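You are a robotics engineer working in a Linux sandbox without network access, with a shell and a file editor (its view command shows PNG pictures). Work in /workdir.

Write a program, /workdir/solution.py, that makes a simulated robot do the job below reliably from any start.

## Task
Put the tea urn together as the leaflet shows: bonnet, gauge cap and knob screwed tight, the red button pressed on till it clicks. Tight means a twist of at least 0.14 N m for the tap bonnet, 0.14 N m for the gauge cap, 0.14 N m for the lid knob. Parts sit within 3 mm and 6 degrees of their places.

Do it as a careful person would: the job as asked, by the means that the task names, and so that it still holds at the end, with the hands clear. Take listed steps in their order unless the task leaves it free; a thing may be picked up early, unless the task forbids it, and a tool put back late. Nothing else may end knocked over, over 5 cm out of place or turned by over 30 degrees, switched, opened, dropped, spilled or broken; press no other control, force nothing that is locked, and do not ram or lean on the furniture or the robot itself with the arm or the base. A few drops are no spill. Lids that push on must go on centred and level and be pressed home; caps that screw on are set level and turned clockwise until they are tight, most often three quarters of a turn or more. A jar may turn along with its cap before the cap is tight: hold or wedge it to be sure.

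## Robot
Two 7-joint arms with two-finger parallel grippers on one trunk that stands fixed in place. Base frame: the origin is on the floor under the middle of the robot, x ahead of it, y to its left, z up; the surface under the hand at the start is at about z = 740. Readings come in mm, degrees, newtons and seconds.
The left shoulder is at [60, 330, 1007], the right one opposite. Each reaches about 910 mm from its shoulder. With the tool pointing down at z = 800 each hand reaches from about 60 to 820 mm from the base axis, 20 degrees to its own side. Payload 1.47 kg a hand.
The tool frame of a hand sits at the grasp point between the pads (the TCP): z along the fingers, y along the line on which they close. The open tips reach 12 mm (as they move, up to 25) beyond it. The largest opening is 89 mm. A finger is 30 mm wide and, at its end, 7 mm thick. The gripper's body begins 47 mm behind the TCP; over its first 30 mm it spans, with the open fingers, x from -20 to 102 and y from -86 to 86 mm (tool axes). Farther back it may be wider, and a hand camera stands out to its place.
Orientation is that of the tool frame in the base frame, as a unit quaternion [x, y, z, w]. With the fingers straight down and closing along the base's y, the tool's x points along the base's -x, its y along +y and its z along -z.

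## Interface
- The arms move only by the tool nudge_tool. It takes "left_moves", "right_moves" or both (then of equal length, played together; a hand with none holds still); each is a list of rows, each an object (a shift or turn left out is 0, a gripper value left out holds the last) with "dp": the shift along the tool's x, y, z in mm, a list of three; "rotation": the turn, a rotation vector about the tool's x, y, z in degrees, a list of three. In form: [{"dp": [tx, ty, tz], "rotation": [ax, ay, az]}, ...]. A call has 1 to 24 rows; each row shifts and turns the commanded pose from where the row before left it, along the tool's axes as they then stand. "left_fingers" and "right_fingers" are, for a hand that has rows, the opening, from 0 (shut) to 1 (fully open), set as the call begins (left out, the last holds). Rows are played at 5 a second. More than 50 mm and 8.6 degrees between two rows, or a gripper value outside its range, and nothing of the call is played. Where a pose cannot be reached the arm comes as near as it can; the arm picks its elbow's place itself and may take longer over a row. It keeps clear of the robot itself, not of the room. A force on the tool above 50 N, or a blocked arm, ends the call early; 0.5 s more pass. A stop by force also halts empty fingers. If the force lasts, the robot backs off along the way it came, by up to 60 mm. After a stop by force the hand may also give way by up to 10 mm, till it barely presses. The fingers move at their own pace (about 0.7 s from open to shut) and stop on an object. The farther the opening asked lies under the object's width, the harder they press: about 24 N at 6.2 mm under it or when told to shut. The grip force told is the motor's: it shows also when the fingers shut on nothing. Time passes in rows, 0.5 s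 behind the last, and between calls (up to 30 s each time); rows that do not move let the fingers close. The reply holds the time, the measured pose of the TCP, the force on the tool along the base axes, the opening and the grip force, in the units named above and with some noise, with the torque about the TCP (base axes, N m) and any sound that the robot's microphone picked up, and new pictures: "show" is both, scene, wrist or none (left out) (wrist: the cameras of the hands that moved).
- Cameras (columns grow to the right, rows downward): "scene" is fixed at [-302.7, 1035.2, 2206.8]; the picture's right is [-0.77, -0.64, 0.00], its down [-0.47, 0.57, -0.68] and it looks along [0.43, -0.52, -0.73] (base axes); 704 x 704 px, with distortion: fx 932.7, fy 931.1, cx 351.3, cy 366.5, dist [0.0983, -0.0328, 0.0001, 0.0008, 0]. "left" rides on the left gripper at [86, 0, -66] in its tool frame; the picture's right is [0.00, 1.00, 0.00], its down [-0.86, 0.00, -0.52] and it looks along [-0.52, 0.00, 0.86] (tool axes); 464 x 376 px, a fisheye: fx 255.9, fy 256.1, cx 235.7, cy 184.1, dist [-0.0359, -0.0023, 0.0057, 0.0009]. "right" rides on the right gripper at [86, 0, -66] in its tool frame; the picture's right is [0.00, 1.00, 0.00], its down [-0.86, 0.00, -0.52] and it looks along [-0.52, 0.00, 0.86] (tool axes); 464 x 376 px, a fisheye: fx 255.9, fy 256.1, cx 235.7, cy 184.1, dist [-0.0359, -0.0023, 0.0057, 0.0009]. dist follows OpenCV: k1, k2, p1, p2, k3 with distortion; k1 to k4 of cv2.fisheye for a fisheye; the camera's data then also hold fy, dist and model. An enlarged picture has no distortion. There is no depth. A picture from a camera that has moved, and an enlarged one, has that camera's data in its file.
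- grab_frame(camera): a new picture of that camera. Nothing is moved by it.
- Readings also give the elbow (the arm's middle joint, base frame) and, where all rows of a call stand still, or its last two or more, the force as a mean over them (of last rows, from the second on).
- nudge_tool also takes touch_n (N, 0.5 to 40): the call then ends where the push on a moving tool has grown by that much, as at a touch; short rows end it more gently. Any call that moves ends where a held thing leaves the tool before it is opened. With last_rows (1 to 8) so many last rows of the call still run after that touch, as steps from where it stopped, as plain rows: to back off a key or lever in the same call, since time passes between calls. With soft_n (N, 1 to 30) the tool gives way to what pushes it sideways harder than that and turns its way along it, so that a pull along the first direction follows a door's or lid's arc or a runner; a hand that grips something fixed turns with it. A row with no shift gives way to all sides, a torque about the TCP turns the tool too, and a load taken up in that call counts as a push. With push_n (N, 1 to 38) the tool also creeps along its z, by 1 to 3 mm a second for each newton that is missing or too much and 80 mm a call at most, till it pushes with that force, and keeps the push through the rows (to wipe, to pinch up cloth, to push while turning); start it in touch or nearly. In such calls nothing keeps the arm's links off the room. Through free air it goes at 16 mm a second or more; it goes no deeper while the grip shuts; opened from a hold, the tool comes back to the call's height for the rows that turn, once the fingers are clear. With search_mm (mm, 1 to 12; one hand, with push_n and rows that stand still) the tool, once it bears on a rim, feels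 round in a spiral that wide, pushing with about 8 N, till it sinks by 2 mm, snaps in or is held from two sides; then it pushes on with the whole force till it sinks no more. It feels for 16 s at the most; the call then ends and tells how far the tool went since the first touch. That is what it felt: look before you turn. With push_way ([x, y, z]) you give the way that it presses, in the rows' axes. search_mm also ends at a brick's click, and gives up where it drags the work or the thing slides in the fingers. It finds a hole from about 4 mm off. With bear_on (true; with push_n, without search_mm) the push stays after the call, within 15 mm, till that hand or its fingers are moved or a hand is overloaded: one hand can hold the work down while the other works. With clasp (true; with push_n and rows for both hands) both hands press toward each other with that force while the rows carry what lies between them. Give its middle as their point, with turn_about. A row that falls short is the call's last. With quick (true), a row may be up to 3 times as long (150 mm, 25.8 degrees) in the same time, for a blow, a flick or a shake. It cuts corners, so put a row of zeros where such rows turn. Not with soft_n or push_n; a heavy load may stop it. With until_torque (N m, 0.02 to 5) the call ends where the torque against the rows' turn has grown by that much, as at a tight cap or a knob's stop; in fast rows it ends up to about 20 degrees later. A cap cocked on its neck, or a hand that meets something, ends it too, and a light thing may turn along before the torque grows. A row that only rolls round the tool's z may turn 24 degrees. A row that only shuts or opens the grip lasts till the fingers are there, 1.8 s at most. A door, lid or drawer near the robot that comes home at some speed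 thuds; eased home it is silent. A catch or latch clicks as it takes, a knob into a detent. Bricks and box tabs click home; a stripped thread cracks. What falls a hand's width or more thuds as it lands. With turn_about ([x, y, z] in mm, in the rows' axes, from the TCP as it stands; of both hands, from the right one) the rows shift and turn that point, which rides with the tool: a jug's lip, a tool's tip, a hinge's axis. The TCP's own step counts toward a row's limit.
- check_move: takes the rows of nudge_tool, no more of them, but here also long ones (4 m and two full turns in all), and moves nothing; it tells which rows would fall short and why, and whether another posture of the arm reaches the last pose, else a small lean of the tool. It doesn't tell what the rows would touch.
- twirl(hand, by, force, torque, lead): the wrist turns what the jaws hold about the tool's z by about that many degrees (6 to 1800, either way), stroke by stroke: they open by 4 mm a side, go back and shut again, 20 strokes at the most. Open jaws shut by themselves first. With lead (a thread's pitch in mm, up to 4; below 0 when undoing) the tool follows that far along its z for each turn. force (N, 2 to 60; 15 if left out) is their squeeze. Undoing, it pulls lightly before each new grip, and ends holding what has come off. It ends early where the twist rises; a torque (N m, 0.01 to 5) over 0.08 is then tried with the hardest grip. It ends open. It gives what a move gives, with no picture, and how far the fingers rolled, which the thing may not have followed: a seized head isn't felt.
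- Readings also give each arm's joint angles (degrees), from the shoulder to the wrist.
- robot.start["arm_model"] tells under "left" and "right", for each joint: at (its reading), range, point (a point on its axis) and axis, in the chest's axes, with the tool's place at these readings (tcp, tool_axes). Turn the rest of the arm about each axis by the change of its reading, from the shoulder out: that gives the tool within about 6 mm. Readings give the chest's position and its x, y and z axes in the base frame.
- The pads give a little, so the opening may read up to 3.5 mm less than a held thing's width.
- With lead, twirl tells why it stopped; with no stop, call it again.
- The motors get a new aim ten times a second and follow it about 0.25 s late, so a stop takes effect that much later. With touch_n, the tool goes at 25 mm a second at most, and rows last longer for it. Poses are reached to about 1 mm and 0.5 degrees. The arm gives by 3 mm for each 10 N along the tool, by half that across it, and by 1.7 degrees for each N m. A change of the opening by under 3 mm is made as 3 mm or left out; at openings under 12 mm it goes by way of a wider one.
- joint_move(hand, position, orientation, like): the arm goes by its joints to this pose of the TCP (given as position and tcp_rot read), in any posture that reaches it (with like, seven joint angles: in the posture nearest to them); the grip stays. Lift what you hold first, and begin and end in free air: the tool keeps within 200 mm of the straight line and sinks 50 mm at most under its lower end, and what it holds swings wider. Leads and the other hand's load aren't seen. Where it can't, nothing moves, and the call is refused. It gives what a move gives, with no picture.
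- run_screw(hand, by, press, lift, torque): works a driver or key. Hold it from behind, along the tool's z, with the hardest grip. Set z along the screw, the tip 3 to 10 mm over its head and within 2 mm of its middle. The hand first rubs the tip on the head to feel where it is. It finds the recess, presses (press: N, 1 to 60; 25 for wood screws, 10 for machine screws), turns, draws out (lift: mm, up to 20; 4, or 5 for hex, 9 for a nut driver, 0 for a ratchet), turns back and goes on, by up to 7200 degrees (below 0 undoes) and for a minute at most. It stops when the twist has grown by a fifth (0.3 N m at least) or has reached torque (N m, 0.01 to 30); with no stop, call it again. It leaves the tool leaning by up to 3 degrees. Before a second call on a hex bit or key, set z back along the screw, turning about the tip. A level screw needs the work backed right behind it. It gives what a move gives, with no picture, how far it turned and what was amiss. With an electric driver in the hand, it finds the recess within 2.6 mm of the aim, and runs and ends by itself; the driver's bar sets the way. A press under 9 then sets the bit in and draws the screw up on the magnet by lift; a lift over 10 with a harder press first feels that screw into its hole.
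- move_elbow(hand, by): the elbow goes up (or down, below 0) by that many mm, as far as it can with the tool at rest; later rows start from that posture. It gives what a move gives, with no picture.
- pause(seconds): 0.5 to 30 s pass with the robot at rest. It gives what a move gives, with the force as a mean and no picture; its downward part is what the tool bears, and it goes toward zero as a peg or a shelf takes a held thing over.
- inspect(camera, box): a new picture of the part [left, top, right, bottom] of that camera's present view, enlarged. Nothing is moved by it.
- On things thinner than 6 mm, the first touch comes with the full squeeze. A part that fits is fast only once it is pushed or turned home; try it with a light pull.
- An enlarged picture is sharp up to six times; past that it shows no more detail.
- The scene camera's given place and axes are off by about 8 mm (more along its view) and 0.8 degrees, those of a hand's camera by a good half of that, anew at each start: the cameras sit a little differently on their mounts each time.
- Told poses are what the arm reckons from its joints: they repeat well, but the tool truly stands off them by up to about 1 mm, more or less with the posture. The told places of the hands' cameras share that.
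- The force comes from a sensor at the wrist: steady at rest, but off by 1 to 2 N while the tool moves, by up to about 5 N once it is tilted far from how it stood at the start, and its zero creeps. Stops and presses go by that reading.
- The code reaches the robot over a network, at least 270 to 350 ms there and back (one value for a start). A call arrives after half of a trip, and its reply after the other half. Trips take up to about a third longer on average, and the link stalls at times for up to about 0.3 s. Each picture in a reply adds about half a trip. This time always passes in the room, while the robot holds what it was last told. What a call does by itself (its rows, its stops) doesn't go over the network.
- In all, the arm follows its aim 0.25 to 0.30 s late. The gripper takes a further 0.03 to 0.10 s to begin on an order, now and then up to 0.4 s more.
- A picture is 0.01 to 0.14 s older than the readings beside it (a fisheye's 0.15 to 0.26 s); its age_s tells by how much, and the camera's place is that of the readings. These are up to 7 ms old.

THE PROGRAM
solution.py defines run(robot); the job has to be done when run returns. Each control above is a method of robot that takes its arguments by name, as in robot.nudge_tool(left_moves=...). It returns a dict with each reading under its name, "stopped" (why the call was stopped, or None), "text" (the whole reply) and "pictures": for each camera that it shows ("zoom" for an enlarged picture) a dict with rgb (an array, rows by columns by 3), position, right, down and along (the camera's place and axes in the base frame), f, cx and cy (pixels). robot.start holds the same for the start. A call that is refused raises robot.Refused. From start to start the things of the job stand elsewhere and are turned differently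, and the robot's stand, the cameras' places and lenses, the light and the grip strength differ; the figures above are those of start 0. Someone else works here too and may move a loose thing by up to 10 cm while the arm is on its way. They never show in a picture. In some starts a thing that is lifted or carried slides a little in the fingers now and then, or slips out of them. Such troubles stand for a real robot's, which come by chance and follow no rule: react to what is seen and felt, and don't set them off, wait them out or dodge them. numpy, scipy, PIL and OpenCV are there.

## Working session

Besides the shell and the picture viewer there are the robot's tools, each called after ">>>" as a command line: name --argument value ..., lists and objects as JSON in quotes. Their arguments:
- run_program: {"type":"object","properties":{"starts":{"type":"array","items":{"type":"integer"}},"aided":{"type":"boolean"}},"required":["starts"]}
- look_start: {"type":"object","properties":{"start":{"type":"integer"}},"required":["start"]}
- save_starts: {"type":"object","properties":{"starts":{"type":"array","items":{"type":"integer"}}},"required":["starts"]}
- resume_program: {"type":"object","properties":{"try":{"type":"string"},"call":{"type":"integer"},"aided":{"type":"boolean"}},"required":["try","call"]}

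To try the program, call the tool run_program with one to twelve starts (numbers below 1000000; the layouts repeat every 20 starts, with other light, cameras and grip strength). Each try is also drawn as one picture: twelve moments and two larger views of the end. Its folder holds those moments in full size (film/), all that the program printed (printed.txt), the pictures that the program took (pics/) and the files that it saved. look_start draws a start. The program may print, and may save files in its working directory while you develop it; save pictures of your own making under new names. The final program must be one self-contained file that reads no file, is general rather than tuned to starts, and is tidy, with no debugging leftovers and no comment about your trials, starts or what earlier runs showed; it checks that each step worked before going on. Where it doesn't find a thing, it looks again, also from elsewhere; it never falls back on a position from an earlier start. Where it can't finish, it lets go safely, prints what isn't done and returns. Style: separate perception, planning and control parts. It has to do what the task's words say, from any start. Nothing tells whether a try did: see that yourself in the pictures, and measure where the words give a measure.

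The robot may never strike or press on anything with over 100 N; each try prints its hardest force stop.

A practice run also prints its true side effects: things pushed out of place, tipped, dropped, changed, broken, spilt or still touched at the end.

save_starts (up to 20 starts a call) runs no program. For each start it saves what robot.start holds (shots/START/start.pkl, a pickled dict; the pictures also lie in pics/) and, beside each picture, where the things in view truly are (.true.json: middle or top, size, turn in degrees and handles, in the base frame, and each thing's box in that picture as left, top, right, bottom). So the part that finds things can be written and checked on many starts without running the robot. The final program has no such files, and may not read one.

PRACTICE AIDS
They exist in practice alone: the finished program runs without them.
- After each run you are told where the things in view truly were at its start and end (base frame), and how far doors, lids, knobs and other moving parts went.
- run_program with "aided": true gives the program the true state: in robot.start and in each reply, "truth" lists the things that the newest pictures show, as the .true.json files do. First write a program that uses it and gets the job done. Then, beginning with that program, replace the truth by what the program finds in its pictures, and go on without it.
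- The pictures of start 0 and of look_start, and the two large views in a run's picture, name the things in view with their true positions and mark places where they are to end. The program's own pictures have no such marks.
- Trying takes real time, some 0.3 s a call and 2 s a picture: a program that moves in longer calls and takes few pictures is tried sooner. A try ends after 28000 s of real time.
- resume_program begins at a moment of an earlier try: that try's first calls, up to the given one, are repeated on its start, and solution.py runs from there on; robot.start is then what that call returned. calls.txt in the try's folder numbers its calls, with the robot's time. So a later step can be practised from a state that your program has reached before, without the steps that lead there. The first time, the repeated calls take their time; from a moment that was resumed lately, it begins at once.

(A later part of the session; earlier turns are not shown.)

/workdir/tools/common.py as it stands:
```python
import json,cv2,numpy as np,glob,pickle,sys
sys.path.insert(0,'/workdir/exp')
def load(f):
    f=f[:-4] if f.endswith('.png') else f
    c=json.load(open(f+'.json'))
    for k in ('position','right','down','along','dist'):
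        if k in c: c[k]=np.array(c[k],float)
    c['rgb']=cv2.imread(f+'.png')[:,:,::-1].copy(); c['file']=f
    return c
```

```bash
cd /workdir && cat src/50_job*; cat exp/f1.py exp/dev.py
```

```text
# ======================================================================================
# The job
# ======================================================================================

# Where a hand looks the table over from: how far ahead, how far to its own side, how high, and its yaw.
OVERVIEW = [(325, 205, 330, 0), (440, 120, 330, 90), (620, 120, 330, 90), (685, 300, 330, 180), (620, 520, 330, 270), (415, 520, 330, 270)]
STATIONS = {"left": np.array(OVERVIEW), "right": np.array([*OVERVIEW, (520, 0, 390, 0), (400, 0, 390, 0)])}
DETOURS = [(0, 0, 0, 0), (-35, -35, 0, 20), (-20, 45, 0, 35)]
# Where it looks at the urn from to learn how its camera sits: how far ahead of the urn, and its yaw.
AROUND_URN = [(-90, 0), (-20, 0), (0, 90), (0, 180)]
MOVES, FAILURES = 16, 7   # how often one part may be gone for, and how often that may go wrong


class Job:
    """Finds the urn and its parts, and fits one part after the other."""

    def __init__(self, robot):
        self.hands = {side: Hand(robot, side) for side in ("right", "left")}
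        self.arms = {side: hand.arm for side, hand in self.hands.items()}
        self.hand = self.hands["right"]
        bases = [(ARM_BASE, shift(*arm.shoulder[:2], TABLE)) for arm in self.arms.values()]
        self.room = Room([(PLATFORM, shift(z=TABLE)), *bases])
        self.calibrated = set()
        self.backdrop = None
        self.misses = []     # parts, each with a pose at which a close look didn't show it
        self.grip = None
        self.origin = None   # where the held part was taken from

    # Looking around

    def park(self, hand):
        hand.travel(self.room, shift(290, 520 * hand.arm.sign, 1110) @ attitude(90 * hand.arm.sign))

    def call_on(self, side):
        """The hand of this side, with the other one out of its way."""
        for hand in self.hands.values():
            if hand.side != side:
                self.park(hand)
        self.hand = self.hands[side]
        return self.hand

    def look_from(self, stations):
        """Views from these places and yaws, or from as near to them as the arm gets."""
        hand, views = self.hand, []
        for place, yaw in stations:
            pose = within_reach(hand.arm, shift(*place) @ attitude(yaw * hand.arm.sign))
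            if pose is not None:
                hand.travel(self.room, pose, opening=FULL_OPENING)
                hand.rest()
                views.append(hand.frame())
        return views

    def find_urn(self, overview):
        """Finds the urn and, from it, how the camera of the working hand sits."""
        room = self.room
        urn = find_rim(overview, (250, -350), (850, 350), 4.0) if room.urn is None else room.urn
        views = self.look_from((apply(urn, (ahead, ahead / 3, 345)), yaw) for ahead, yaw in AROUND_URN)
        mount, urn, support = calibrate(views, urn)
        log('cal', place_of(mount), rotation_of(mount), place_of(urn), yaw_of(urn), support)
        if support < 0.62:
            raise Trouble("the urn's edges don't show clearly")
        self.hand.mount, room.urn = mount, urn if room.urn is None else blend(room.urn, urn, 0.5)
        self.calibrated.add(self.hand.side)

    def survey(self, detour):
        """Looks the table over with both hands and notes where the parts stand whose place isn't known."""
        room, views = self.room, []
        for side in sorted(self.hands, key=lambda side: side != self.hand.side):
            hand = self.call_on(side)
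            overview = self.look_from(((x, y * hand.arm.sign, TABLE + z), yaw) for x, y, z, yaw in STATIONS[side] + detour)
            if side not in self.calibrated:
                self.find_urn(overview)
            for view in overview:
                view.pose = view.told @ hand.mount
                view.blockers += room.blockers()
            views += overview
        chart = Chart(views, (100, -760), (940, 720), 1.5)
        wanted = [part for part in PARTS if part not in room.fitted and part not in room.loose]
        if GAUGE_TUBE in wanted:
            room.holder = None
        found = find_parts(chart, wanted, room.things(), self.misses)
        room.loose.update(found)
        if GAUGE_TUBE in found:
            room.holder = found[GAUGE_TUBE] @ shift(z=-GAUGE_TUBE.stands)
        clutter, room.brink = chart.unknown(room.things())
        room.clutter = clutter.shared_with(room.clutter)
        if self.backdrop is None:
            self.backdrop = chart.backdrop(room.things())
        return chart

    def examine(self, part, place):
        """Looks at a place on the table from several sides. Tells whether the part lies there, and notes how."""
        room, size, views, place = self.room, part.shape.size, [], self.room.ground_at(place)
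        side, looks = plan_looks(self.arms, room, place, 85 + 0.8 * size)
        for tool in looks:
            self.call_on(side).travel(room, tool, opening=FULL_OPENING)
            self.hand.rest()
            views.append(self.hand.close_up(place + circle(0.7 * size + 25, 0)[:, :3]))
            views[-1].blockers += room.around(place)
        pose = find_lying(views, part, place) if views else None
        if pose is None:
            self.misses.append((part, shift(*place)))
        else:
            room.loose[part] = pose
        return pose is not None

    def search(self, part):
        """Finds a part that isn't where it was. What was taken for another part may turn out to be this one."""
        room = self.room
        for detour in DETOURS:
            chart = self.survey(detour)
            guesses = [place_of(room.loose.pop(part)) - part.stands * UP] if part in room.loose else []
            between, on_top = ([place for place in places if room.is_open(place)]
                               for places in chart.newcomers(self.backdrop, room.things(), room.blockers()))
            log('search', part.name, guesses, between, on_top)
            if any(self.examine(part, place) for place in [*between[:1], *guesses, *on_top[:1], *between[1:3], *on_top[1:2]]):
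                return
            if detour is not DETOURS[-1]:
                room.loose.clear()
        raise Impasse(f"the {part.name} is not to be seen on the table")

    def locate(self, part):
        """The part's pose by a close look, or None if it isn't where it was last seen."""
        expected, view = self.room.loose[part], self.hand.frame()
        view.blockers += self.room.around(place_of(expected), part)
        seen, support = refine([view], part.shape, expected, (3, 3, 0, 0, 0, 4 * part.oblong))
        confirmed = any(missed is part and norm(place_of(pose) - place_of(expected)) < 10 for missed, pose in self.misses)
        if support > (0.22 if confirmed else 0.35):
            return seen
        self.misses.append((part, expected))
        return None

    # Taking and setting down

    def approach(self, part, choice):
        """Brings a hand over the part. Gives the plan for it, with its grasp set right by a close look if it stands."""
        room = self.room
        for _ in range(3):
            plans = plan_part(self.arms, room, part)
            if not plans:
                del room.loose[part]
                raise Trouble(f"no hand can take the {part.name} where it is")
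            plan, expected = plans[choice % len(plans)], room.loose[part]
            log('plan', part.name, plan.side, 'pitch %.0f -> %.0f' % (180 - tilt_of(plan.grasp), 180 - tilt_of(plan.release)), 'yaw %.0f -> %.0f' % (wrap(yaw_of(plan.grasp) + 180), wrap(yaw_of(plan.release) + 180)), 'risk %.0f cost %.0f' % (plan.risk, plan.cost), 'tilt %.0f' % tilt_of(expected), 'final' if plan.final else ('to', place_of(plan.release @ inverse(plan.in_part)), round(tilt_of(plan.release @ inverse(plan.in_part)))))
            self.call_on(plan.side).travel(room, shift(z=start_height(part, expected)) @ plan.grasp, opening=plan.opening)
            seen = self.locate(part) if is_upright(expected) else expected
            if seen is None:
                del room.loose[part]
                raise Trouble(f"the {part.name} is not where it was seen")
            room.loose[part] = seen
            if mismatch(expected, seen) < 7:
                break
        return replace(plan, grasp=seen @ inverse(expected) @ plan.grasp)

    def pick(self, part, plan):
        hand, pose = self.hand, self.room.loose[part]
        if is_upright(pose):
            above = shift(z=part.height - part.floor + 10) @ plan.grasp
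            hand.probe(line(hand.aim, above, 5) + line(above, plan.grasp, 4), 4.0)
        else:
            del self.room.loose[part]
            hand.sink_to(plan.grasp, 4)
        if mismatch(hand.pose, plan.grasp) > 2.5:
            raise Trouble(f"the fingers didn't get down beside the {part.name}")
        hand.set_fingers(0)
        log('   gap', hand.gap, hand.squeeze, hand.force)
        held = inverse(hand.pose) @ plan.grasp @ inverse(plan.in_part)
        held[1, 3] = inverse(plan.in_part)[1, 3]
        self.grip = Grip(hand, part, held, plan.width)
        self.grip.make_sure()
        self.origin = self.grip.pose
        self.room.loose.pop(part, None)
        hand.rise_to(hand.aim[2, 3] + start_height(part, pose))

    def set_down(self, pose):
        """Lets the held part go at this pose, on the table or in its holder, and notes how it comes to rest."""
        grip, hand, part, room = self.grip, self.hand, self.grip.part, self.room
        stays_upright = is_upright(self.origin) and is_upright(pose)
        in_holder = stays_upright and room.holder is not None and norm((pose - room.holder)[:2, 3]) < 15
        above = shift(z=(look_height(part) if stays_upright else SIDE_RISE) + 40 * in_holder) @ grip.tool_for(pose)
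        hand.carry(room, above, grip.load)
        grip.make_sure()
        if in_holder:
            grip.pass_gate(yaw_of(pose), np.array([*pose[:2, 3], TABLE + HOLDER_TOP]), part.stands, part.stands - 6)
        else:
            hand.sink_to(shift(z=-3) @ grip.tool_for(pose), 11)
        rests = shift(*grip.pose[:2, 3], TABLE + part.stands * in_holder) @ turn(z=yaw_of(pose))
        middle = np.array([*apply(grip.pose, (0, 0, part.height / 2))[:2], TABLE])
        log('   set down', place_of(grip.pose), hand.stopped, hand.force)
        grip.let_go(3.5)
        grip.let_go(PLAY if stays_upright else SIDE_PLAY)
        self.grip = None
        hand.rise_to(above[2, 3])
        if stays_upright:
            room.loose[part] = rests
        else:
            self.examine(part, middle)

    # Fitting

    def line_up(self):
        """Looks at the held part and at its gates. Gives the points where the two will meet."""
        grip, hand, part, room = self.grip, self.hand, self.grip.part, self.room
        edges = [apply(room.urn @ shift(*gate.place), gate.shape.outline(500 * UP)[:, :3]) for gate in part.gates]
        view = hand.close_up(np.vstack([apply(grip.pose, part.skin), *edges]))
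        grip.make_sure()
        pose = find_in_hand(view, part, grip.pose, hand.pose)
        if pose is None:
            raise Trouble(f"the {part.name} doesn't sit in the fingers as it was taken")
        pads = apply(inverse(grip.held), (0, 0, 15))
        askew = shift(*-apply(inverse(hand.pose) @ pose, pads)[1] * hand.pose[:3, 1])   # the pads centre it, so the camera is off
        view.pose, pose = askew @ view.pose, askew @ pose
        hand.mount = blend(hand.mount, inverse(view.told) @ view.pose, 0.5)
        slid, grip.held = mismatch(grip.pose, pose), inverse(hand.pose) @ pose
        log('   askew', place_of(askew), 'slid %.1f' % slid)
        if slid > 9:
            raise Trouble(f"the {part.name} has slid in the fingers")
        view.blockers += [(part.shape, pose), (URN, room.urn)]
        view.blockers += [(other.shape, room.site(other)) for other in room.fitted if other.site != part.gates[0].place]
        points = []
        for gate in part.gates:
            expected = room.urn @ shift(*gate.place)
            seen, support = refine([view], gate.shape, expected, (2, 2, 0, 0, 0, 0))
            off = (support > 0.4) * place_of(seen - expected)
            points.append(apply(room.urn, (*part.site[:2], gate.level)) + off)
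            if not any(gate.place):   # a feature of the urn itself, which may have slid a little
                room.urn = shift(*off / 2) @ room.urn
        return points

    def seat(self, hover, facing):
        """Brings the held part from where it hovers down onto its seat."""
        grip, hand, part = self.grip, self.hand, self.grip.part
        hand.move(hover, 20)
        points = self.line_up()
        if part is DRIP_PAN:
            points[0] -= 8 * self.room.urn[:3, 0]
        hand.move(grip.tool_for(foot_pose(facing, points[0], part.over)), 15)
        hand.sounds.clear()
        if part is DRIP_GRID:
            grip.hinge_in(facing, points[0])
        else:
            grip.lower(facing, points)
        if grip.foot > part.rest + 3:
            grip.press(8)
        if abs(grip.foot - part.rest) > 3.5:
            raise Trouble(f"the {part.name} rests {grip.foot - part.rest:.0f} mm above its seat")
        if part.oblong:
            grip.slide_to(self.room.site(part))
        elif part.snaps:
            grip.snap_on()
        elif part.thread:
            Screwing(grip, self.room).run()

    def fit(self, plan):
        """Takes the held part to its site, makes it fast and looks whether it stays there."""
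        grip, hand, part = self.grip, self.hand, self.grip.part
        hover, mishap = hover_pose(part, plan.release), None
        hand.carry(self.room, shift(*part.entry) @ hover, grip.load)
        try:
            self.seat(hover, yaw_of(plan.release @ inverse(plan.in_part)))
        except Trouble as trouble:
            mishap = trouble
        stuck = mishap is not None and grip.holds and grip.is_fast()
        if mishap is None or stuck or not grip.holds:
            grip.let_go()
            self.grip = None
        hand.rise_to(hand.aim[2, 3] + part.over - grip.foot)
        if part.oblong:
            hand.move(shift(*part.entry) @ hover, 20)
        if stuck and part.fastens:
            raise Impasse(str(mishap))
        if self.grip is not None:
            raise mishap
        self.check(part, mishap)

    def look_at_site(self, part):
        """The pose of the part at its site, or None if it shows there neither from where the hand is nor from higher up."""
        hand, site = self.hand, self.room.site(part)
        for rise in 0, 25:
            hand.rise_to(hand.aim[2, 3] + rise)
            view = hand.close_up(apply(site, part.skin))
            view.blockers += self.room.fixed()
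            seen, support = refine([view], part.shape, site, (1.5, 1.5, 3, 0, 0, 2 * part.oblong))
            log('CHECK', part.name, place_of(inverse(site) @ seen), '%.2f' % support)
            if support > 0.3:
                return seen
        return None

    def check(self, part, mishap):
        """Counts the part as fitted if it shows in its place. One that has to be made fast can't have fallen into it."""
        seen = self.look_at_site(part)
        if seen is None:
            raise mishap or Trouble(f"the {part.name} doesn't show at its site")
        off = place_of(seen - self.room.site(part))
        if norm(off) > 5.5 or (mishap and part.fastens):
            if part.fastens and not mishap:
                raise Impasse(f"the {part.name} is fast {norm(off):.0f} mm from its place")
            self.room.loose[part] = seen
            raise mishap or Trouble(f"the {part.name} lies {norm(off):.0f} mm from its place")
        self.room.fitted.append(part)

    def recover(self):
        """Puts back what the hand still holds, or else opens it."""
        hand, grip = self.hand, self.grip
        if grip is not None and grip.holds:
            for pose in [self.origin, *free_spots(self.room, grip.part)[:3]]:
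                try:
                    return self.set_down(pose)
                except Trouble as trouble:
                    print(f"{grip.part.name}: {trouble}")
                    if not grip.holds:
                        break
        if hand.squeeze > 8:
            hand.set_fingers(hand.gap + 10)
        self.grip = None

    def work_on(self, part):
        failures = 0
        for _ in range(MOVES):
            try:
                if part not in self.room.loose:
                    self.search(part)
                plan = self.approach(part, failures // 2)
                self.pick(part, plan)
                if plan.final:
                    return self.fit(plan)
                self.set_down(plan.release @ inverse(plan.in_part))
            except Trouble as trouble:
                print(f"{part.name}: {trouble}")
                log('TROUBLE', part.name, trouble)
                self.recover()
                failures += 1
                if failures == FAILURES:
                    break
        raise Impasse(f"the {part.name} could not be fitted")

    def take_stock(self):
        """Finds the urn and the parts, from other places again if the first look doesn't do."""
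        for hand in self.hands.values():
            hand.rise_to(TABLE + 390)
        for detour in DETOURS:
            try:
                return self.survey(detour)
            except Trouble as trouble:
                print(f"Looking around: {trouble}")
        raise Impasse("the urn is not to be seen")

    def assemble(self):
        self.take_stock()
        for part in PARTS:
            self.work_on(part)

    def finish(self):
        for hand in self.hands.values():
            self.park(hand)


def run(robot):
    job = Job(robot)
    for stage in job.assemble, job.finish:
        try:
            stage()
        except (Trouble, Impasse) as reason:
            print(f"Stopped: {reason}.")
    left = [part.name for part in PARTS if part not in job.room.fitted]
    print(f"Not done: {', '.join(left)}." if left else "The urn is put together.")

def run(robot):
    if 'STATE' in globals(): job = restore(robot)
    else: TR[0] = Tracer(robot); job = Job(TR[0]); job.take_stock()
    try:
        for part in PARTS:
            if part not in job.room.fitted: job.work_on(part)
    except Exception as e:
        log(traceback.format_exc()); print('STOP', repr(e)[:100])
    try: job.finish()
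    except Exception: log(traceback.format_exc())
    snapshot(job, 'end'); print('fitted', len(job.room.fitted))


# ---------------- development wrapper (never part of the final file) ----------------
import pickle, base64, time, os, traceback
np.set_printoptions(precision=2, suppress=True, linewidth=170)
LOG = open('log.txt', 'w')
def log(*a): print(*a, file=LOG, flush=True)
class Tracer:
    def __init__(s, robot, start=None, n=0):
        s.robot, s.Refused, s.n, s.truth, s.clock = robot, robot.Refused, n, {}, 0
        s.start = dict(robot.start)
        if start:
            for k in ('arm_model', 'pictures'): s.start[k] = start[k]
            s.first = start
        else: s.first = robot.start
        s.note(robot.start)
    def note(s, r):
        t = r.get('truth') or []
        for x in (t['things'] if isinstance(t, dict) else t): s.truth[x['name']] = dict(x, n=s.n)
    def __getattr__(s, name):
        def f(**k):
            s.n += 1
            if getattr(s, 'clock', 0) > DEADLINE[0]: DEADLINE[0] = 1e9; raise RuntimeError('clock')
            try: r = getattr(s.robot, name)(**k)
            except s.robot.Refused as e:
                log('#%d' % s.n, name, 'REFUSED', e); raise
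            s.note(r); s.clock = r.get('clock', getattr(s, 'clock', 0))
            side = k.get('hand') or k.get('camera') or ('left' if 'left_moves' in k else 'right' if 'right_moves' in k else getattr(s, 'side', 'left'))
            s.side = side if side != 'scene' else s.side
            if name in ('inspect', 'grab_frame', 'check_move'): log('#%d' % s.n, name, side, r['text'][:300] if name == 'check_move' else '')
            else:
                g = lambda q: np.array(r[side + '_' + q])
                o = {a: (np.round(b, 2).tolist() if not isinstance(b, (str, bool)) else b) for a, b in k.items() if not a.endswith('_moves') and a not in ('position', 'orientation', 'like', 'hand')}
                snd = [x for x in r['text'].replace('\n', ' ').split('. ') if any(w in x.lower() for w in ('sound', 'click', 'thud', 'crack', 'microphone', 'felt', 'short'))]
                R = Rotation.from_quat(g('tcp_rot')).as_matrix()
                log('#%d %.0fs' % (s.n, r['clock']), name[:5], side[0], len(k.get(side + '_moves', [])), o or '', 'p', g('position'), 'yaw %.1f' % wrap(yaw_of(R) + 180), 'f', g('contact_force'), 'm', g('moment'), 'gap', g('finger_gap'), g('finger_force'), ('STOP ' + str(r['stopped'])[8:].replace('the commanded pose now lies on the row', '').replace('the force on the tool changed by as much as was asked', 'touch')[:90]) if r['stopped'] else '')
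                odd = [x for x in r['text'].split('\n') if not x.startswith(('left', 'right', 'chest', 'clock', 'stopped'))]
                if odd: log('    TEXT', odd)
            return r
        return f
TR = [None]; DEADLINE = [1900]
def draw(view, shape, pose, tag):
    k = 1.5; im = cv2.resize(np.sqrt(view.rgb[:, :, ::-1] * 255.).astype(np.uint8), None, fx=k, fy=k)
    for u in view.project(apply(pose, view.edge_points(shape, pose)[:, :3])): cv2.circle(im, tuple((((u + .5) * k - .5) * 16).astype(int)), 14, (0, 0, 255), -1, 16, 4)
    cv2.imwrite('fit_%03d_%s.jpg' % (TR[0].n, tag), im)
_refine = refine; _count = [0]
def refine(views, shape, pose, spread, *a, **k):
    out, sup = _refine(views, shape, pose, spread, *a, **k); d = inverse(pose) @ out; _count[0] += 1
    log('   fit', _count[0], 'at', place_of(out), 'd', place_of(d), rotation_of(d), 'sup %.2f' % sup)
    if len(views) <= 2:
        draw(views[0], shape, out, str(_count[0]))
        pickle.dump(([dict(v.__dict__, image=None, rgb=None, blockers=[p for _, p in v.blockers]) for v in views], pose, out, spread), open('fit_%03d_%d.pkl' % (TR[0].n, _count[0]), 'wb'))
    return out, sup
def snapshot(job, tag):
    named = lambda d: {p.name: v for p, v in d.items()}
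    first = {'arm_model': TR[0].first['arm_model'], 'pictures': {k: dict(v, rgb=np.zeros((376, 464, 3), np.uint8)) for k, v in TR[0].first['pictures'].items() if k != 'scene'}}
    g = lambda q: q and (q.gaps[::4, ::4].clip(-120, 120).astype(np.int8), q.corner, 4 * q.step)
    st = dict(n=TR[0].n, start=first, urn=job.room.urn, loose=named(job.room.loose), fitted=[p.name for p in job.room.fitted], truth=TR[0].truth, side=job.hand.side,
              hands={k: (h.mount, h.camera) for k, h in job.hands.items()}, holder=job.room.holder, backdrop=job.backdrop and [(b[::2, ::2] * 20).round().astype(np.int8) for b in job.backdrop], clutter=g(job.room.clutter), brink=g(job.room.brink))
    import zlib; open('state_%03d_%s.b64' % (TR[0].n, tag.replace(' ', '_')), 'wb').write(base64.b64encode(zlib.compress(pickle.dumps(st))))
    log('=== state', TR[0].n, tag, 'cpu %.0f' % time.process_time())
def restore(robot):
    import zlib; st = pickle.loads(zlib.decompress(base64.b64decode(STATE)))
    TR[0] = Tracer(robot, st['start'], st['n']); TR[0].truth = {**st['truth'], **TR[0].truth}
    job = Job(TR[0]); by = {p.name: p for p in PARTS}; room = job.room
    room.urn = st['urn']; room.loose = {by[k]: v for k, v in st['loose'].items()}; room.fitted = [by[k] for k in st['fitted']]
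    room.clutter, room.brink = (st[k] and Ground(cv2.resize(st[k][0].astype(np.float32), None, fx=4, fy=4), st[k][1], st[k][2] / 4) for k in ('clutter', 'brink')); room.holder = st['holder']; job.backdrop = st['backdrop'] and [cv2.resize(b.astype(np.float32), None, fx=2, fy=2) / 20 for b in st['backdrop']]
    job.calibrated = set(job.hands) if room.urn is not None else set(); job.hand = job.hands[st['side']]
    for k, h in job.hands.items(): h.mount, h.camera = st['hands'][k]
    return job
CUR = [None]
def tlog(tag, part):
    t = TR[0].truth.get(part.name)
    if t: log('   TRUTH', tag, part.name, t['centre'], 'z', t.get('foot_top_z'), 'tilt', t.get('tilt'), 'yaw', t.get('yaw'), 'age', TR[0].n - t['n'])
def wrap_method(cls, name, before=None, after=None):
    old = getattr(cls, name)
    def new(self, *a, **k):
        if before: before(self, *a, **k)
        try: return old(self, *a, **k)
        finally:
            if after: after(self, *a, **k)
    setattr(cls, name, new)
def _begin(job, part):
    CUR[0] = part
    if job.room.urn is not None: snapshot(job, part.name)
wrap_method(Job, 'work_on', before=_begin)
wrap_method(Job, 'survey', after=lambda job, d: snapshot(job, 'surveyed'))
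wrap_method(Job, 'examine', after=lambda job, part, place: tlog('examined', part))
wrap_method(Job, 'locate', after=lambda job, part: tlog('look', part))
wrap_method(Job, 'check', after=lambda job, part, m: tlog('end', part))
wrap_method(Job, 'line_up', after=lambda job: (tlog('hover', CUR[0]), log('   held', apply(job.grip.pose, (0, 0, CUR[0].height / 2)), 'tilt %.1f' % tilt_of(job.grip.pose))))
def true_pose(part):
    t = TR[0].truth[part.name]; return shift(*t['centre'][:2], 740 + part.stands) @ turn(z=t['yaw'] + 90)
def peek(job, point, half=60, tag=''):
    c = TR[0].first['pictures'].get('scene') or SCENE
    if c is None: return
    X = np.array([(np.array(point) - c['position']) @ np.array(c[k]) for k in ('right', 'down', 'along')]); u = X[:2] / X[2]; u = u * (1 + c['dist'][0] * (u @ u)) * c['f'] + [c['cx'], c['cy']]
    h = half * c['f'] / X[2]; u = np.clip(u, h, 704 - h)
    TR[0].inspect(camera='scene', box=[float(a) for a in (*(u - h), *(u + h))])

SCENE = None
```

```bash
cd /workdir && cat tools/mock.py tools/mockall.sh tools/dev.sh tools/final.py; cat tools/t_change.py tools/inhand.py tools/t_right.py
```

```text
"""dry run of solution.py with a kinematic fake robot and stubbed perception: mock.py START..."""
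import sys,os,time; sys.path.insert(0,'/workdir/tools')
from common import *
from scipy.spatial.transform import Rotation as Ro
def main(S):
    os.makedirs(f'/tmp/mock{S}',exist_ok=True); os.chdir(f'/tmp/mock{S}')
    for f in glob.glob('*'): os.remove(f)
    G={'__name__':'sol'}; exec(compile(open('/workdir/solution.py').read(),'/workdir/solution.py','exec'),G)
    shift,turn,Block,Ground,place_of=[G[k] for k in 'shift turn Block Ground place_of'.split()]
    T={}
    for c in ('scene','left','right'):
        for t in json.load(open(f'/workdir/shots/{S}/pics/000_{c}.true.json'))['things']: T[t['name']]=t
    urn=shift(*(np.array(T['tea urn']['centre'][:2])+[50,18]),740)
    X,Y=np.meshgrid(np.arange(100,1000,5.),np.arange(-800,800,5.)); P=np.dstack([X,Y,0*X+745])-place_of(urn)*(1,1,0)
    class Chart:
        def __init__(s,*a): pass
        def backdrop(s,things): return np.zeros((4,4)),np.zeros((4,4))
        def newcomers(s,*a): return [],[]
        def unknown(s,things): return (Ground(np.minimum(Block((195,400),(58,525),(0,1e4)).distance(P),Block((-150,250),(-1000,-560),(0,1e4)).distance(P)),(100,-800),5.),Ground(-Block((-265,420),(-1200,560),(-1e4,1e4)).distance(P),(100,-800),5.))
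    spare=iter([(330,-80),(330,80),(330,160)]); L={}
    for p in G['PARTS']:
        t=T.get(p.name); L[p]=shift(*t['centre'][:2],740+p.stands)@turn(z=t['yaw']+90) if t else shift(urn[0,3]+next(spare)[1]/4,urn[1,3]+150*(-1 if p.name[:2] in('ga','li','ur','se') else 1),740+p.stands)
    G.update(Chart=Chart,find_rim=lambda *a:urn,calibrate=lambda v,u:(np.eye(4),urn,.9),find_parts=lambda c,parts,*a:{p:L[p] for p in parts},refine=lambda v,sh,pose,*a,**k:(pose,.9))
    jobs=[]; init=G['Job'].__init__
    def new(s,*a): jobs.append(s); init(s,*a)
    G['Job'].__init__=new
    cur=[None]; wo=G['Job'].work_on
    def work(s,part): cur[0]=part; R.turned=0; return wo(s,part)
    ap=G["Job"].approach
    def appr(s,part,*a): cur[0]=part; return ap(s,part,*a)
    G["Job"].approach=appr
    WID=[0]; pk=G['Job'].pick
    def pick(s,part,plan): WID[0]=plan.width; return pk(s,part,plan)
    G['Job'].pick=pick
    sd=G['Job'].set_down
    def setd(s,pose):
        p=s.grip.part; t=G['tilt_of'](pose); L[p]=shift(*pose[:2,3],740)@turn(z=G['yaw_of'](pose)) if t<45 else shift(z=740-G['apply'](pose,p.skin)[:,2].min())@pose
        TR=G['TR'][0]; c=G['apply'](L[p],(0,0,p.height/2)); T[p.name]=dict(name=p.name,centre=list(c),tilt=t,yaw=0); return sd(s,pose)
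    G['Job'].set_down=setd
    def dropped(p):
        rng=np.random.default_rng(S); L[p]=shift(*L[p][:2,3],740)@turn(z=rng.uniform(0,360))@p.lying(p.tilts[1 if p.stands else rng.integers(1,len(p.tilts))]); G['TR'][0].truth[p.name]=dict(name=p.name,centre=list(G['apply'](L[p],(0,0,p.height/2))),tilt=90,yaw=0,n=0)
    G.update(find_lying=lambda v,p,pt:L[p],MOCK_DROP=dropped)
    G['Job'].work_on=work
    class Robot:
        class Refused(Exception): pass
        def __init__(s):
            s.start=pickle.load(open(f'/workdir/shots/{S}/start.pkl','rb'))
            s.start['truth']=list(T.values()); s.r=dict(s.start); s.P={}; s.C={}; s.t=0; s.n=0; s.turned=0
            s.arms={k:G['Arm'](s.start,k) for k in ('left','right')}
            for k in ('left','right'):
                P=shift(*s.r[k+'_position']); P[:3,:3]=Ro.from_quat(s.r[k+'_tcp_rot']).as_matrix(); s.P[k]=P
                s.C[k]=np.linalg.inv(P)@G['View'](s.start['pictures'][k],s.start['pictures'][k]['position'],np.eye(4)).told
        def reply(s,**k):
            s.n+=1
            for h,P in s.P.items(): s.r[h+'_position']=P[:3,3].round(1); s.r[h+'_tcp_rot']=Ro.from_matrix(P[:3,:3]).as_quat().round(3)
            return {**s.r,'clock':s.t,**k}
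        def nudge_tool(s,**k):
            part=cur[0]; grip=jobs[0].grip; out={}
            for h in s.P:
                rows=k.get(h+'_moves',[]); assert len(rows)<=24
                if h+'_fingers' in k: s.r[h+'_finger_gap']=k[h+'_fingers']*88.8 or WID[0]; s.r[h+'_finger_force']=0 if k[h+'_fingers'] else 28
                for r in rows:
                    q=3 if k.get("quick") else 1; assert np.linalg.norm(r["dp"])<=50*q and np.linalg.norm(r["rotation"])<=8.6*q,r
                    N=s.P[h]@G['nudge']([*r['dp'],*r['rotation']]); s.t+=.2
                    if grip and s.r[h+'_finger_force']:
                        q=N@grip.held; at=np.linalg.norm((q-jobs[0].room.site(part))[:2,3])<12
                        if at and part.thread: s.turned+=np.linalg.norm(r['rotation'])
                        floor=740+(part.rest-min(part.thread,max(0,s.turned-30)*part.lead/360)-part.drop if at else part.stands if G['is_upright'](q) and part.stands else -30)
                        if at and part.oblong and q[2,3]<floor+3 and q[0,3]>jobs[0].room.site(part)[0,3]+1:
                            s.P[h]=shift(x=jobs[0].room.site(part)[0,3]+1-q[0,3])@N; return s.reply(stopped='touch',text='')
                        if q[2,3]<floor:
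                            N=shift(z=floor-q[2,3])@N
                            if 'touch_n' in k: s.P[h]=N; return s.reply(stopped='touch',text='heard: snap' if k['touch_n']>10 else '')
                    s.P[h]=N
                if rows and s.arms[h].solve(s.P[h],0.) is None: print('UNREACHABLE',h,s.P[h][:3,3],part and part.name)
                if rows: s.r[h+'_moment']=[0,0,0.3*(s.r[h+'_finger_force']>0 and bool(part and part.thread) and s.turned>30+360*part.thread/part.lead)]
            s.t+=.9; return s.reply()
        def joint_move(s,hand,position,orientation,like):
            s.P[hand]=shift(*position); s.P[hand][:3,:3]=Ro.from_quat(orientation).as_matrix(); s.t+=4; return s.reply()
        def pause(s,seconds): return s.reply()
        def pic(s,c):
            if c=='scene': return s.start['pictures'][c]
            C=s.P[c]@s.C[c]; return dict(s.start['pictures'][c],rgb=np.full((376,464,3),90,np.uint8),position=C[:3,3],right=C[:3,0],down=C[:3,1],along=C[:3,2])
        def grab_frame(s,camera): return s.reply(pictures={camera:s.pic(camera)})
        def inspect(s,camera,box): return s.reply(pictures={'zoom':s.pic(camera)})
    R=Robot(); t0=time.process_time(); G['run'](R); print('mock',S,'done %.0f s, %d calls, cpu %.0f'%(R.t,R.n,time.process_time()-t0),flush=True)
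for S in sys.argv[1:]: main(int(S))
cd /workdir; python3 tools/mock.py 0 1 2 3 4 5 6 7 8 9 > /tmp/o1 2>&1 & python3 tools/mock.py 10 11 12 13 14 15 16 17 18 19 > /tmp/o2 2>&1; wait; cat /tmp/o1 /tmp/o2 | grep -v "^fitted 15" | uniq -c | cut -c1-200
#!/bin/bash
# dev.sh main.py [state.b64]
cd /workdir; cat src/[0-9]*.py exp/dev.py > solution.py
[ -n "$2" ] && echo "STATE='$(cat $2)'" >> solution.py
cat $1 >> solution.py; python3 -m py_compile solution.py; date
"""builds the final solution.py (no log lines, no dev wrapper)"""
import glob, re, py_compile, subprocess, time
text=''.join(open(f).read() for f in sorted(glob.glob('/workdir/src/[0-9]*.py')))
text=''.join(l for l in text.splitlines(True) if not l.lstrip().startswith('log('))
assert not re.search(r'(?<![.\w])log\(',text)
open('/workdir/solution.py','w').write(text); py_compile.compile('/workdir/solution.py',doraise=True)
print(len(text.splitlines()),'lines, longest',max(map(len,text.splitlines())),time.strftime('%H:%M'))
exec(open('/workdir/tools/drops.py').read())
import multiprocessing as mp
cv2.setNumThreads(1)
def charts(d):
    st=state(d); files=sorted(glob.glob(d+'/pics/*_[lr]*.json'))
    def mk(f):
        side='left' if 'left' in f else 'right'; v=loadview(f[:-5]); v.pose=v.told@st['hands'][side][0]; v.blockers.append((Shape(URN.solids[3:]),st['urn'])); return v
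    R=[f for f in files if 'right' in f]; L=[f for f in files if 'left' in f]
    return st,[Chart(V,(100,-760),(940,720),1.5) for V in ([mk(f) for f in R[1:9]+L[1:7]],[mk(f) for f in R[-8:]+L[-6:]])]
if __name__=='__main__':
    rows=[]
    for s in (29,31,24):
        st,(A,B)=charts(f'/workdir/runs/021_start{s}'); a,b=A.mean(A.tints,10),B.mean(B.tints,10)
        c=((place_of(st['urn'])[:2]-(A.x[0],A.y[0]))/1.5).astype(int); w=np.s_[c[1]-110:c[1]+110,c[0]-160:c[0]+80]
        rgb=lambda C:np.sqrt(np.clip(C.mean([v.rgb.astype(np.float32) for v in C.views],10),0,255)*255).astype(np.uint8)[:,:,::-1][w]
        d=np.linalg.norm(cv2.GaussianBlur(a-b,(0,0),1.5),axis=2)[w]
        rows.append(np.hstack([rgb(A),rgb(B),np.dstack([np.clip(d*400,0,255).astype(np.uint8)]*3)]))
    cv2.imwrite('/workdir/view/a.png',cv2.resize(np.vstack(rows),None,fx=1.6,fy=1.6))
exec(open('/workdir/tools/off.py').read())
import re
BY={p.name:p for p in PARTS}
def events(run):
    d=glob.glob(f'/workdir/runs/{run}*')[0]; L=open(d+'/log.txt').read().splitlines(); out=[]
    for i,l in enumerate(L):
        if l.startswith('#') and ' gap ' in l: gap=float(l.split(' gap ')[1].split()[0])
        if l.startswith('#') and 'inspect' in l: side=l.split()[2]
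        if l.startswith('   inhand'):
            name=[n for n in BY if n in l][0]; k=int(L[i-3].split()[1])
            v,pose,_=saved(run,k); v.blockers=[(gripper_shape(gap),v.tool)]
            gates=[]
            for j in range(i+1,i+3):
                if L[j].startswith('   fit'): gates.append(saved(run,int(L[j].split()[1]))[1:])
            out.append(dict(part=BY[name],side=side,view=v,pose=pose,gap=gap,k=k,gates=gates,run=run))
    return out
if __name__=='__main__':
    E=[]
    for s in (40,42,43,44,45,46,47,49,50,51):
        ev=events(f'023_start{s}'); E+=ev
        for side in ('left','right'):
            o=[]
            for e in ev:
                if e['side']!=side: continue
                v,p=e['view'],e['part']; pads=apply(inverse(e['pose'])@v.tool,(0,0,15))
                a,sup=refine([v],p.shape,e['pose'],(1.5,1.2,1.5,0.7,1,0),pads)
                d=inverse(v.tool)[:3,:3]@(apply(a,pads)-apply(e['pose'],pads)); o.append('%s %.1f,%.1f,%.1f(%.2f)'%(p.name.split()[-1][:4],*d,sup))
            print(s,side[0],' '.join(o))
    for e in E: e['view'].blurs={}
    pickle.dump([(e['run'],e['k']) for e in E],open('/tmp/ih.pkl','wb'))
exec(open('/workdir/tools/drops.py').read())
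import multiprocessing as mp
cv2.setNumThreads(1)
R={k:p for k,p,*_ in pickle.load(open('/tmp/lying.pkl','rb'))}
def mkroom(s):
    st=state(f'/workdir/runs/021_start{s}'); start=pickle.load(open(f'/workdir/shots/{int(s)%20}/start.pkl','rb'))
    arms={k:Arm(start,k) for k in ('right','left')}
    room=Room([(PLATFORM,shift(z=TABLE))]+[(ARM_BASE,shift(*a.shoulder[:2],TABLE)) for a in arms.values()],st['urn'],st['holder'],{BY[k]:v for k,v in st['loose'].items()})
    room.clutter,room.brink=(Ground(st[k][0].astype(float),*st[k][1:]) for k in ('clutter','brink')); return arms,room
def job(k):
    part=BY[REC[k]['name']]; arms,room=mkroom(k[:2]); pose=R[k]; out='%s %s at %s'%(k,part.name,place_of(pose)[:2].round())
    for p in PARTS[:PARTS.index(part)]:
        room.loose.pop(p,None); room.fitted.append(p)
    for p in list(room.loose):
        if p is not part and p.shape.distance(apply(inverse(room.loose[p]),apply(pose,part.skin))).min()<0: del room.loose[p]
    for n in range(5):
        room.loose[part]=pose; t0=time.time(); plans=plan_part(arms,room,part)
        if not plans: return out+' NO PLAN t%.0f %.0fs'%(tilt_of(pose),time.time()-t0)
        p=plans[0]; end=p.release@inverse(p.in_part); lean=lambda t:math.copysign(180-tilt_of(t),-t[2,0])
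        off=place_of(inverse(p.in_part)@shift(z=part.waist)); fall=apply(end,part.skin)[:,2].min()-TABLE
        if p.final: return out+(' | fit' if is_upright(pose) else ' | FIT %s %.0f>%.0f %.0fs'%(p.side[0],lean(p.grasp),lean(p.release),time.time()-t0))
        out+=' | t%.0f>%.0f %s %.0f>%.0f u%.0f d%.0f f%.0f c%.0f %.0fs'%(tilt_of(pose),tilt_of(end),p.side[0],lean(p.grasp),lean(p.release),off[0],tip_reach(p.width)-off[2],fall,p.cost,time.time()-t0)
        pose=shift(z=-fall)@end if tilt_of(end)>45 else shift(*end[:2,3],TABLE)@turn(z=yaw_of(end))
    return out
if __name__=='__main__':
    keys=[k for k in R if R[k] is not None and not is_upright(R[k]) and (len(sys.argv)<2 or any(a in REC[k]['name'] or a==k for a in sys.argv[1:]))]
    for s in mp.Pool(2).imap(job,keys): print(s,flush=True)
```

```bash
cd /workdir && tools/dev.sh exp/f1.py; time python3 tools/mock.py 0 1 2>&1 | tail -30
```

```text
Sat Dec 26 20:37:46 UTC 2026
fitted 15
mock 0 done 893 s, 495 calls, cpu 24
UNREACHABLE right [ 467.1 -322.7 1130. ] None
fitted 15
mock 1 done 950 s, 536 calls, cpu 23
real	0m47.344s
user	0m47.091s
sys	0m0.081s
```

```bash
cd /workdir && grep -E "carried|plan " /tmp/mock0/log.txt | cut -c1-220; grep -E "carried" /tmp/mock1/log.txt | cut -c1-160
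```

```text
plan drip pan left pitch 32 -> 32 yaw 22 -> 0 risk 12 cost 34 tilt 0 final
   carried ['61', '80', '134', '202', '263', '285', '295', '295', '295', '295', '252', '194'] None [ 31.36 -30.28 -48.7  -32.73  41.08  57.86 -68.96]
plan drip grid left pitch 28 -> 28 yaw -99 -> 0 risk 5 cost 24 tilt 0 final
   carried ['57', '60', '60', '60', '60', '60', '60', '89', '140'] None [ 31.75 -27.25 -48.7  -33.2   28.28  57.97 -56.17]
plan tap plunger left pitch 10 -> 10 yaw -163 -> 25 risk 2 cost 11 tilt 0 final
   carried ['58', '60', '60', '60', '122', '178', '178', '209', '236', '236', '178'] None [ 41.83 -32.01 -48.7   -3.31 -15.6   28.78 -28.69]
plan tap spring right pitch 10 -> 10 yaw -138 -> -25 risk 3 cost 12 tilt 0 final
   carried ['60', '140', '197', '253', '275', '275', '275', '275', '260', '191'] None [  7.56 -30.03 -19.7    9.48   3.77  21.75 -40.05]
plan tap bonnet right pitch 10 -> 10 yaw -121 -> -10 risk 2 cost 15 tilt 0 final
   carried ['60', '107', '168', '197', '197', '175'] None [  8.18 -29.34 -19.7    4.79   3.31  28.26 -25.06]
plan red tap button left pitch 10 -> 10 yaw -113 -> 10 risk 25 cost 33 tilt 0 final
   carried None None [  68.52  -92.64  -48.7    63.2   -37.47   17.7  -213.71]
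plan gauge tube right pitch 12 -> 12 yaw 126 -> 80 risk 3 cost 12 tilt 0 final
   carried ['60', '60', '60', '60', '60', '104', '165', '228', '275', '275'] None [  34.01  -40.    -19.7    58.    -17.27  -12.06 -264.84]
plan gauge cap right pitch 0 -> 0 yaw -113 -> -160 risk 3 cost 6 tilt 0 final
   carried ['60', '60', '60', '60', '60', '60', '82', '147', '212', '271', '296', '296'] None [  29.56  -39.93  -19.7    38.23   -7.3     0.81 -147.86]
plan pump stem left pitch 0 -> 0 yaw -179 -> 160 risk 2 cost 4 tilt 0 final
   carried ['60', '60', '65', '130', '194', '257', '282', '282', '282', '273'] None [  54.42  -62.09  -48.7    67.21  -26.71  -15.1  -145.16]
plan leaf basket left pitch 0 -> 0 yaw 163 -> 140 risk 2 cost 7 tilt 0 final
   carried ['176', '230', '282', '282', '282', '282', '282', '305', '305'] None [  49.78  -42.86  -48.7    34.76  -26.71   -1.89 -129.8 ]
plan white filter disc left pitch 0 -> 0 yaw 167 -> 160 risk 4 cost 9 tilt 0 final
   carried ['120', '179', '235', '282', '282', '282', '282', '290', '290'] None [  53.44  -44.75  -48.7    31.93  -26.71    2.83 -146.14]
plan water spreader left pitch 0 -> 0 yaw 165 -> 160 risk 2 cost 4 tilt 0 final
   carried ['226', '274', '282', '282', '282', '282', '290', '290'] None [  53.34  -43.58  -48.7    28.5   -26.7     5.09 -146.24]
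plan sealing ring right pitch 0 -> 0 yaw 174 -> -120 risk 2 cost 4 tilt 0 final
   carried ['153', '135', '60', '60', '128', '210', '284', '301', '301', '301', '301', '301', '310'] None [  14.1   -50.27  -19.7    58.22   -7.3    -8.85 -123.31]
plan urn lid right pitch 0 -> 0 yaw -165 -> -140 risk 2 cost 4 tilt 0 final
   carried ['200', '271', '301', '301', '301', '301', '301', '301', '290'] None [  20.85  -46.99  -19.7    52.28   -7.3    -6.19 -136.56]
plan lid knob right pitch 0 -> 0 yaw -159 -> -140 risk 2 cost 7 tilt 0 final
   carried ['155', '212', '250', '288', '288', '288', '288', '307', '307'] None [  20.69  -58.25  -19.7    69.34   -7.3   -11.99 -136.73]
   carried ['61', '60', '60', '60', '60', '60', '60', '85', '178', '190', '250', '256', '275', '228', '54'] None [-42.09  -6.97  17.2  -45.99  58.86  58.34 -76.
   carried ['60', '60', '60', '60', '60', '80', '80', '80', '99', '178', '178', '55'] None [-41.71  -4.84  17.2  -46.02  48.32  58.2  -66.45]
   carried ['60', '60', '60', '60', '60', '60', '93', '178', '197', '197', '160'] None [-32.33 -10.71  17.2  -13.6    9.5   27.41 -45.07]
   carried ['58', '60', '78', '195', '274', '295', '295', '295', '295', '275', '232'] None [ 29.1  -29.1  -54.5    2.75 -11.69  20.9  -47.86]
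   carried ['107', '212', '271', '295', '293', '275', '275', '275', '175'] None [ 29.93 -28.77 -54.5   -1.46 -12.87  27.11 -32.13]
   carried ['60', '60', '60', '60', '135', '178', '178', '184'] None [ 29.87 -28.08 -54.5   -0.44 -13.08  25.42 -31.84]
   carried ['60', '60', '60', '60', '60', '60', '60', '60', '76', '177', '270'] None [  59.58  -43.57  -54.5    54.11  -45.14  -12.48 -268.68]
   carried ['60', '60', '60', '60', '60', '68', '131', '194', '233', '293', '296'] None [  49.84  -47.18  -54.5    42.34  -22.31   -4.75 -156.68]
   carried None None [ -5.07 -42.52  17.2   30.62  21.23   3.16 -82.39]
   carried ['258', '282', '282', '282', '282', '282', '282', '305', '305'] None [ -24.82  -26.97   17.2    35.74   -1.3    -8.45 -227.61]
   carried ['66', '60', '60', '66'] None [  -1.01  -23.77   17.2   -11.98   -1.3    36.05 -148.75]
   carried None None [ 23.06 -90.82 -54.5   78.69 -15.94  12.95 -10.62]
   carried ['67', '127', '191', '256', '282', '282', '282', '282', '290'] None [  39.28  -43.26  -54.5    38.32  -22.31   -4.64 -167.24]
   carried ['153', '138', '60', '60', '129', '210', '265', '301', '301', '301', '301', '301', '310'] None [  33.09  -56.39  -54.5    60.83  -22.31  -14.03 -153.
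   carried ['196', '257', '301', '301', '301', '301', '301', '301', '300'] None [  39.62  -49.7   -54.5    49.79  -22.31   -9.67 -166.91]
   carried ['111', '183', '223', '287', '288', '288', '307', '307', '307', '301'] None [  40.04  -59.66  -54.5    64.34  -22.31  -14.27 -166.49]
```

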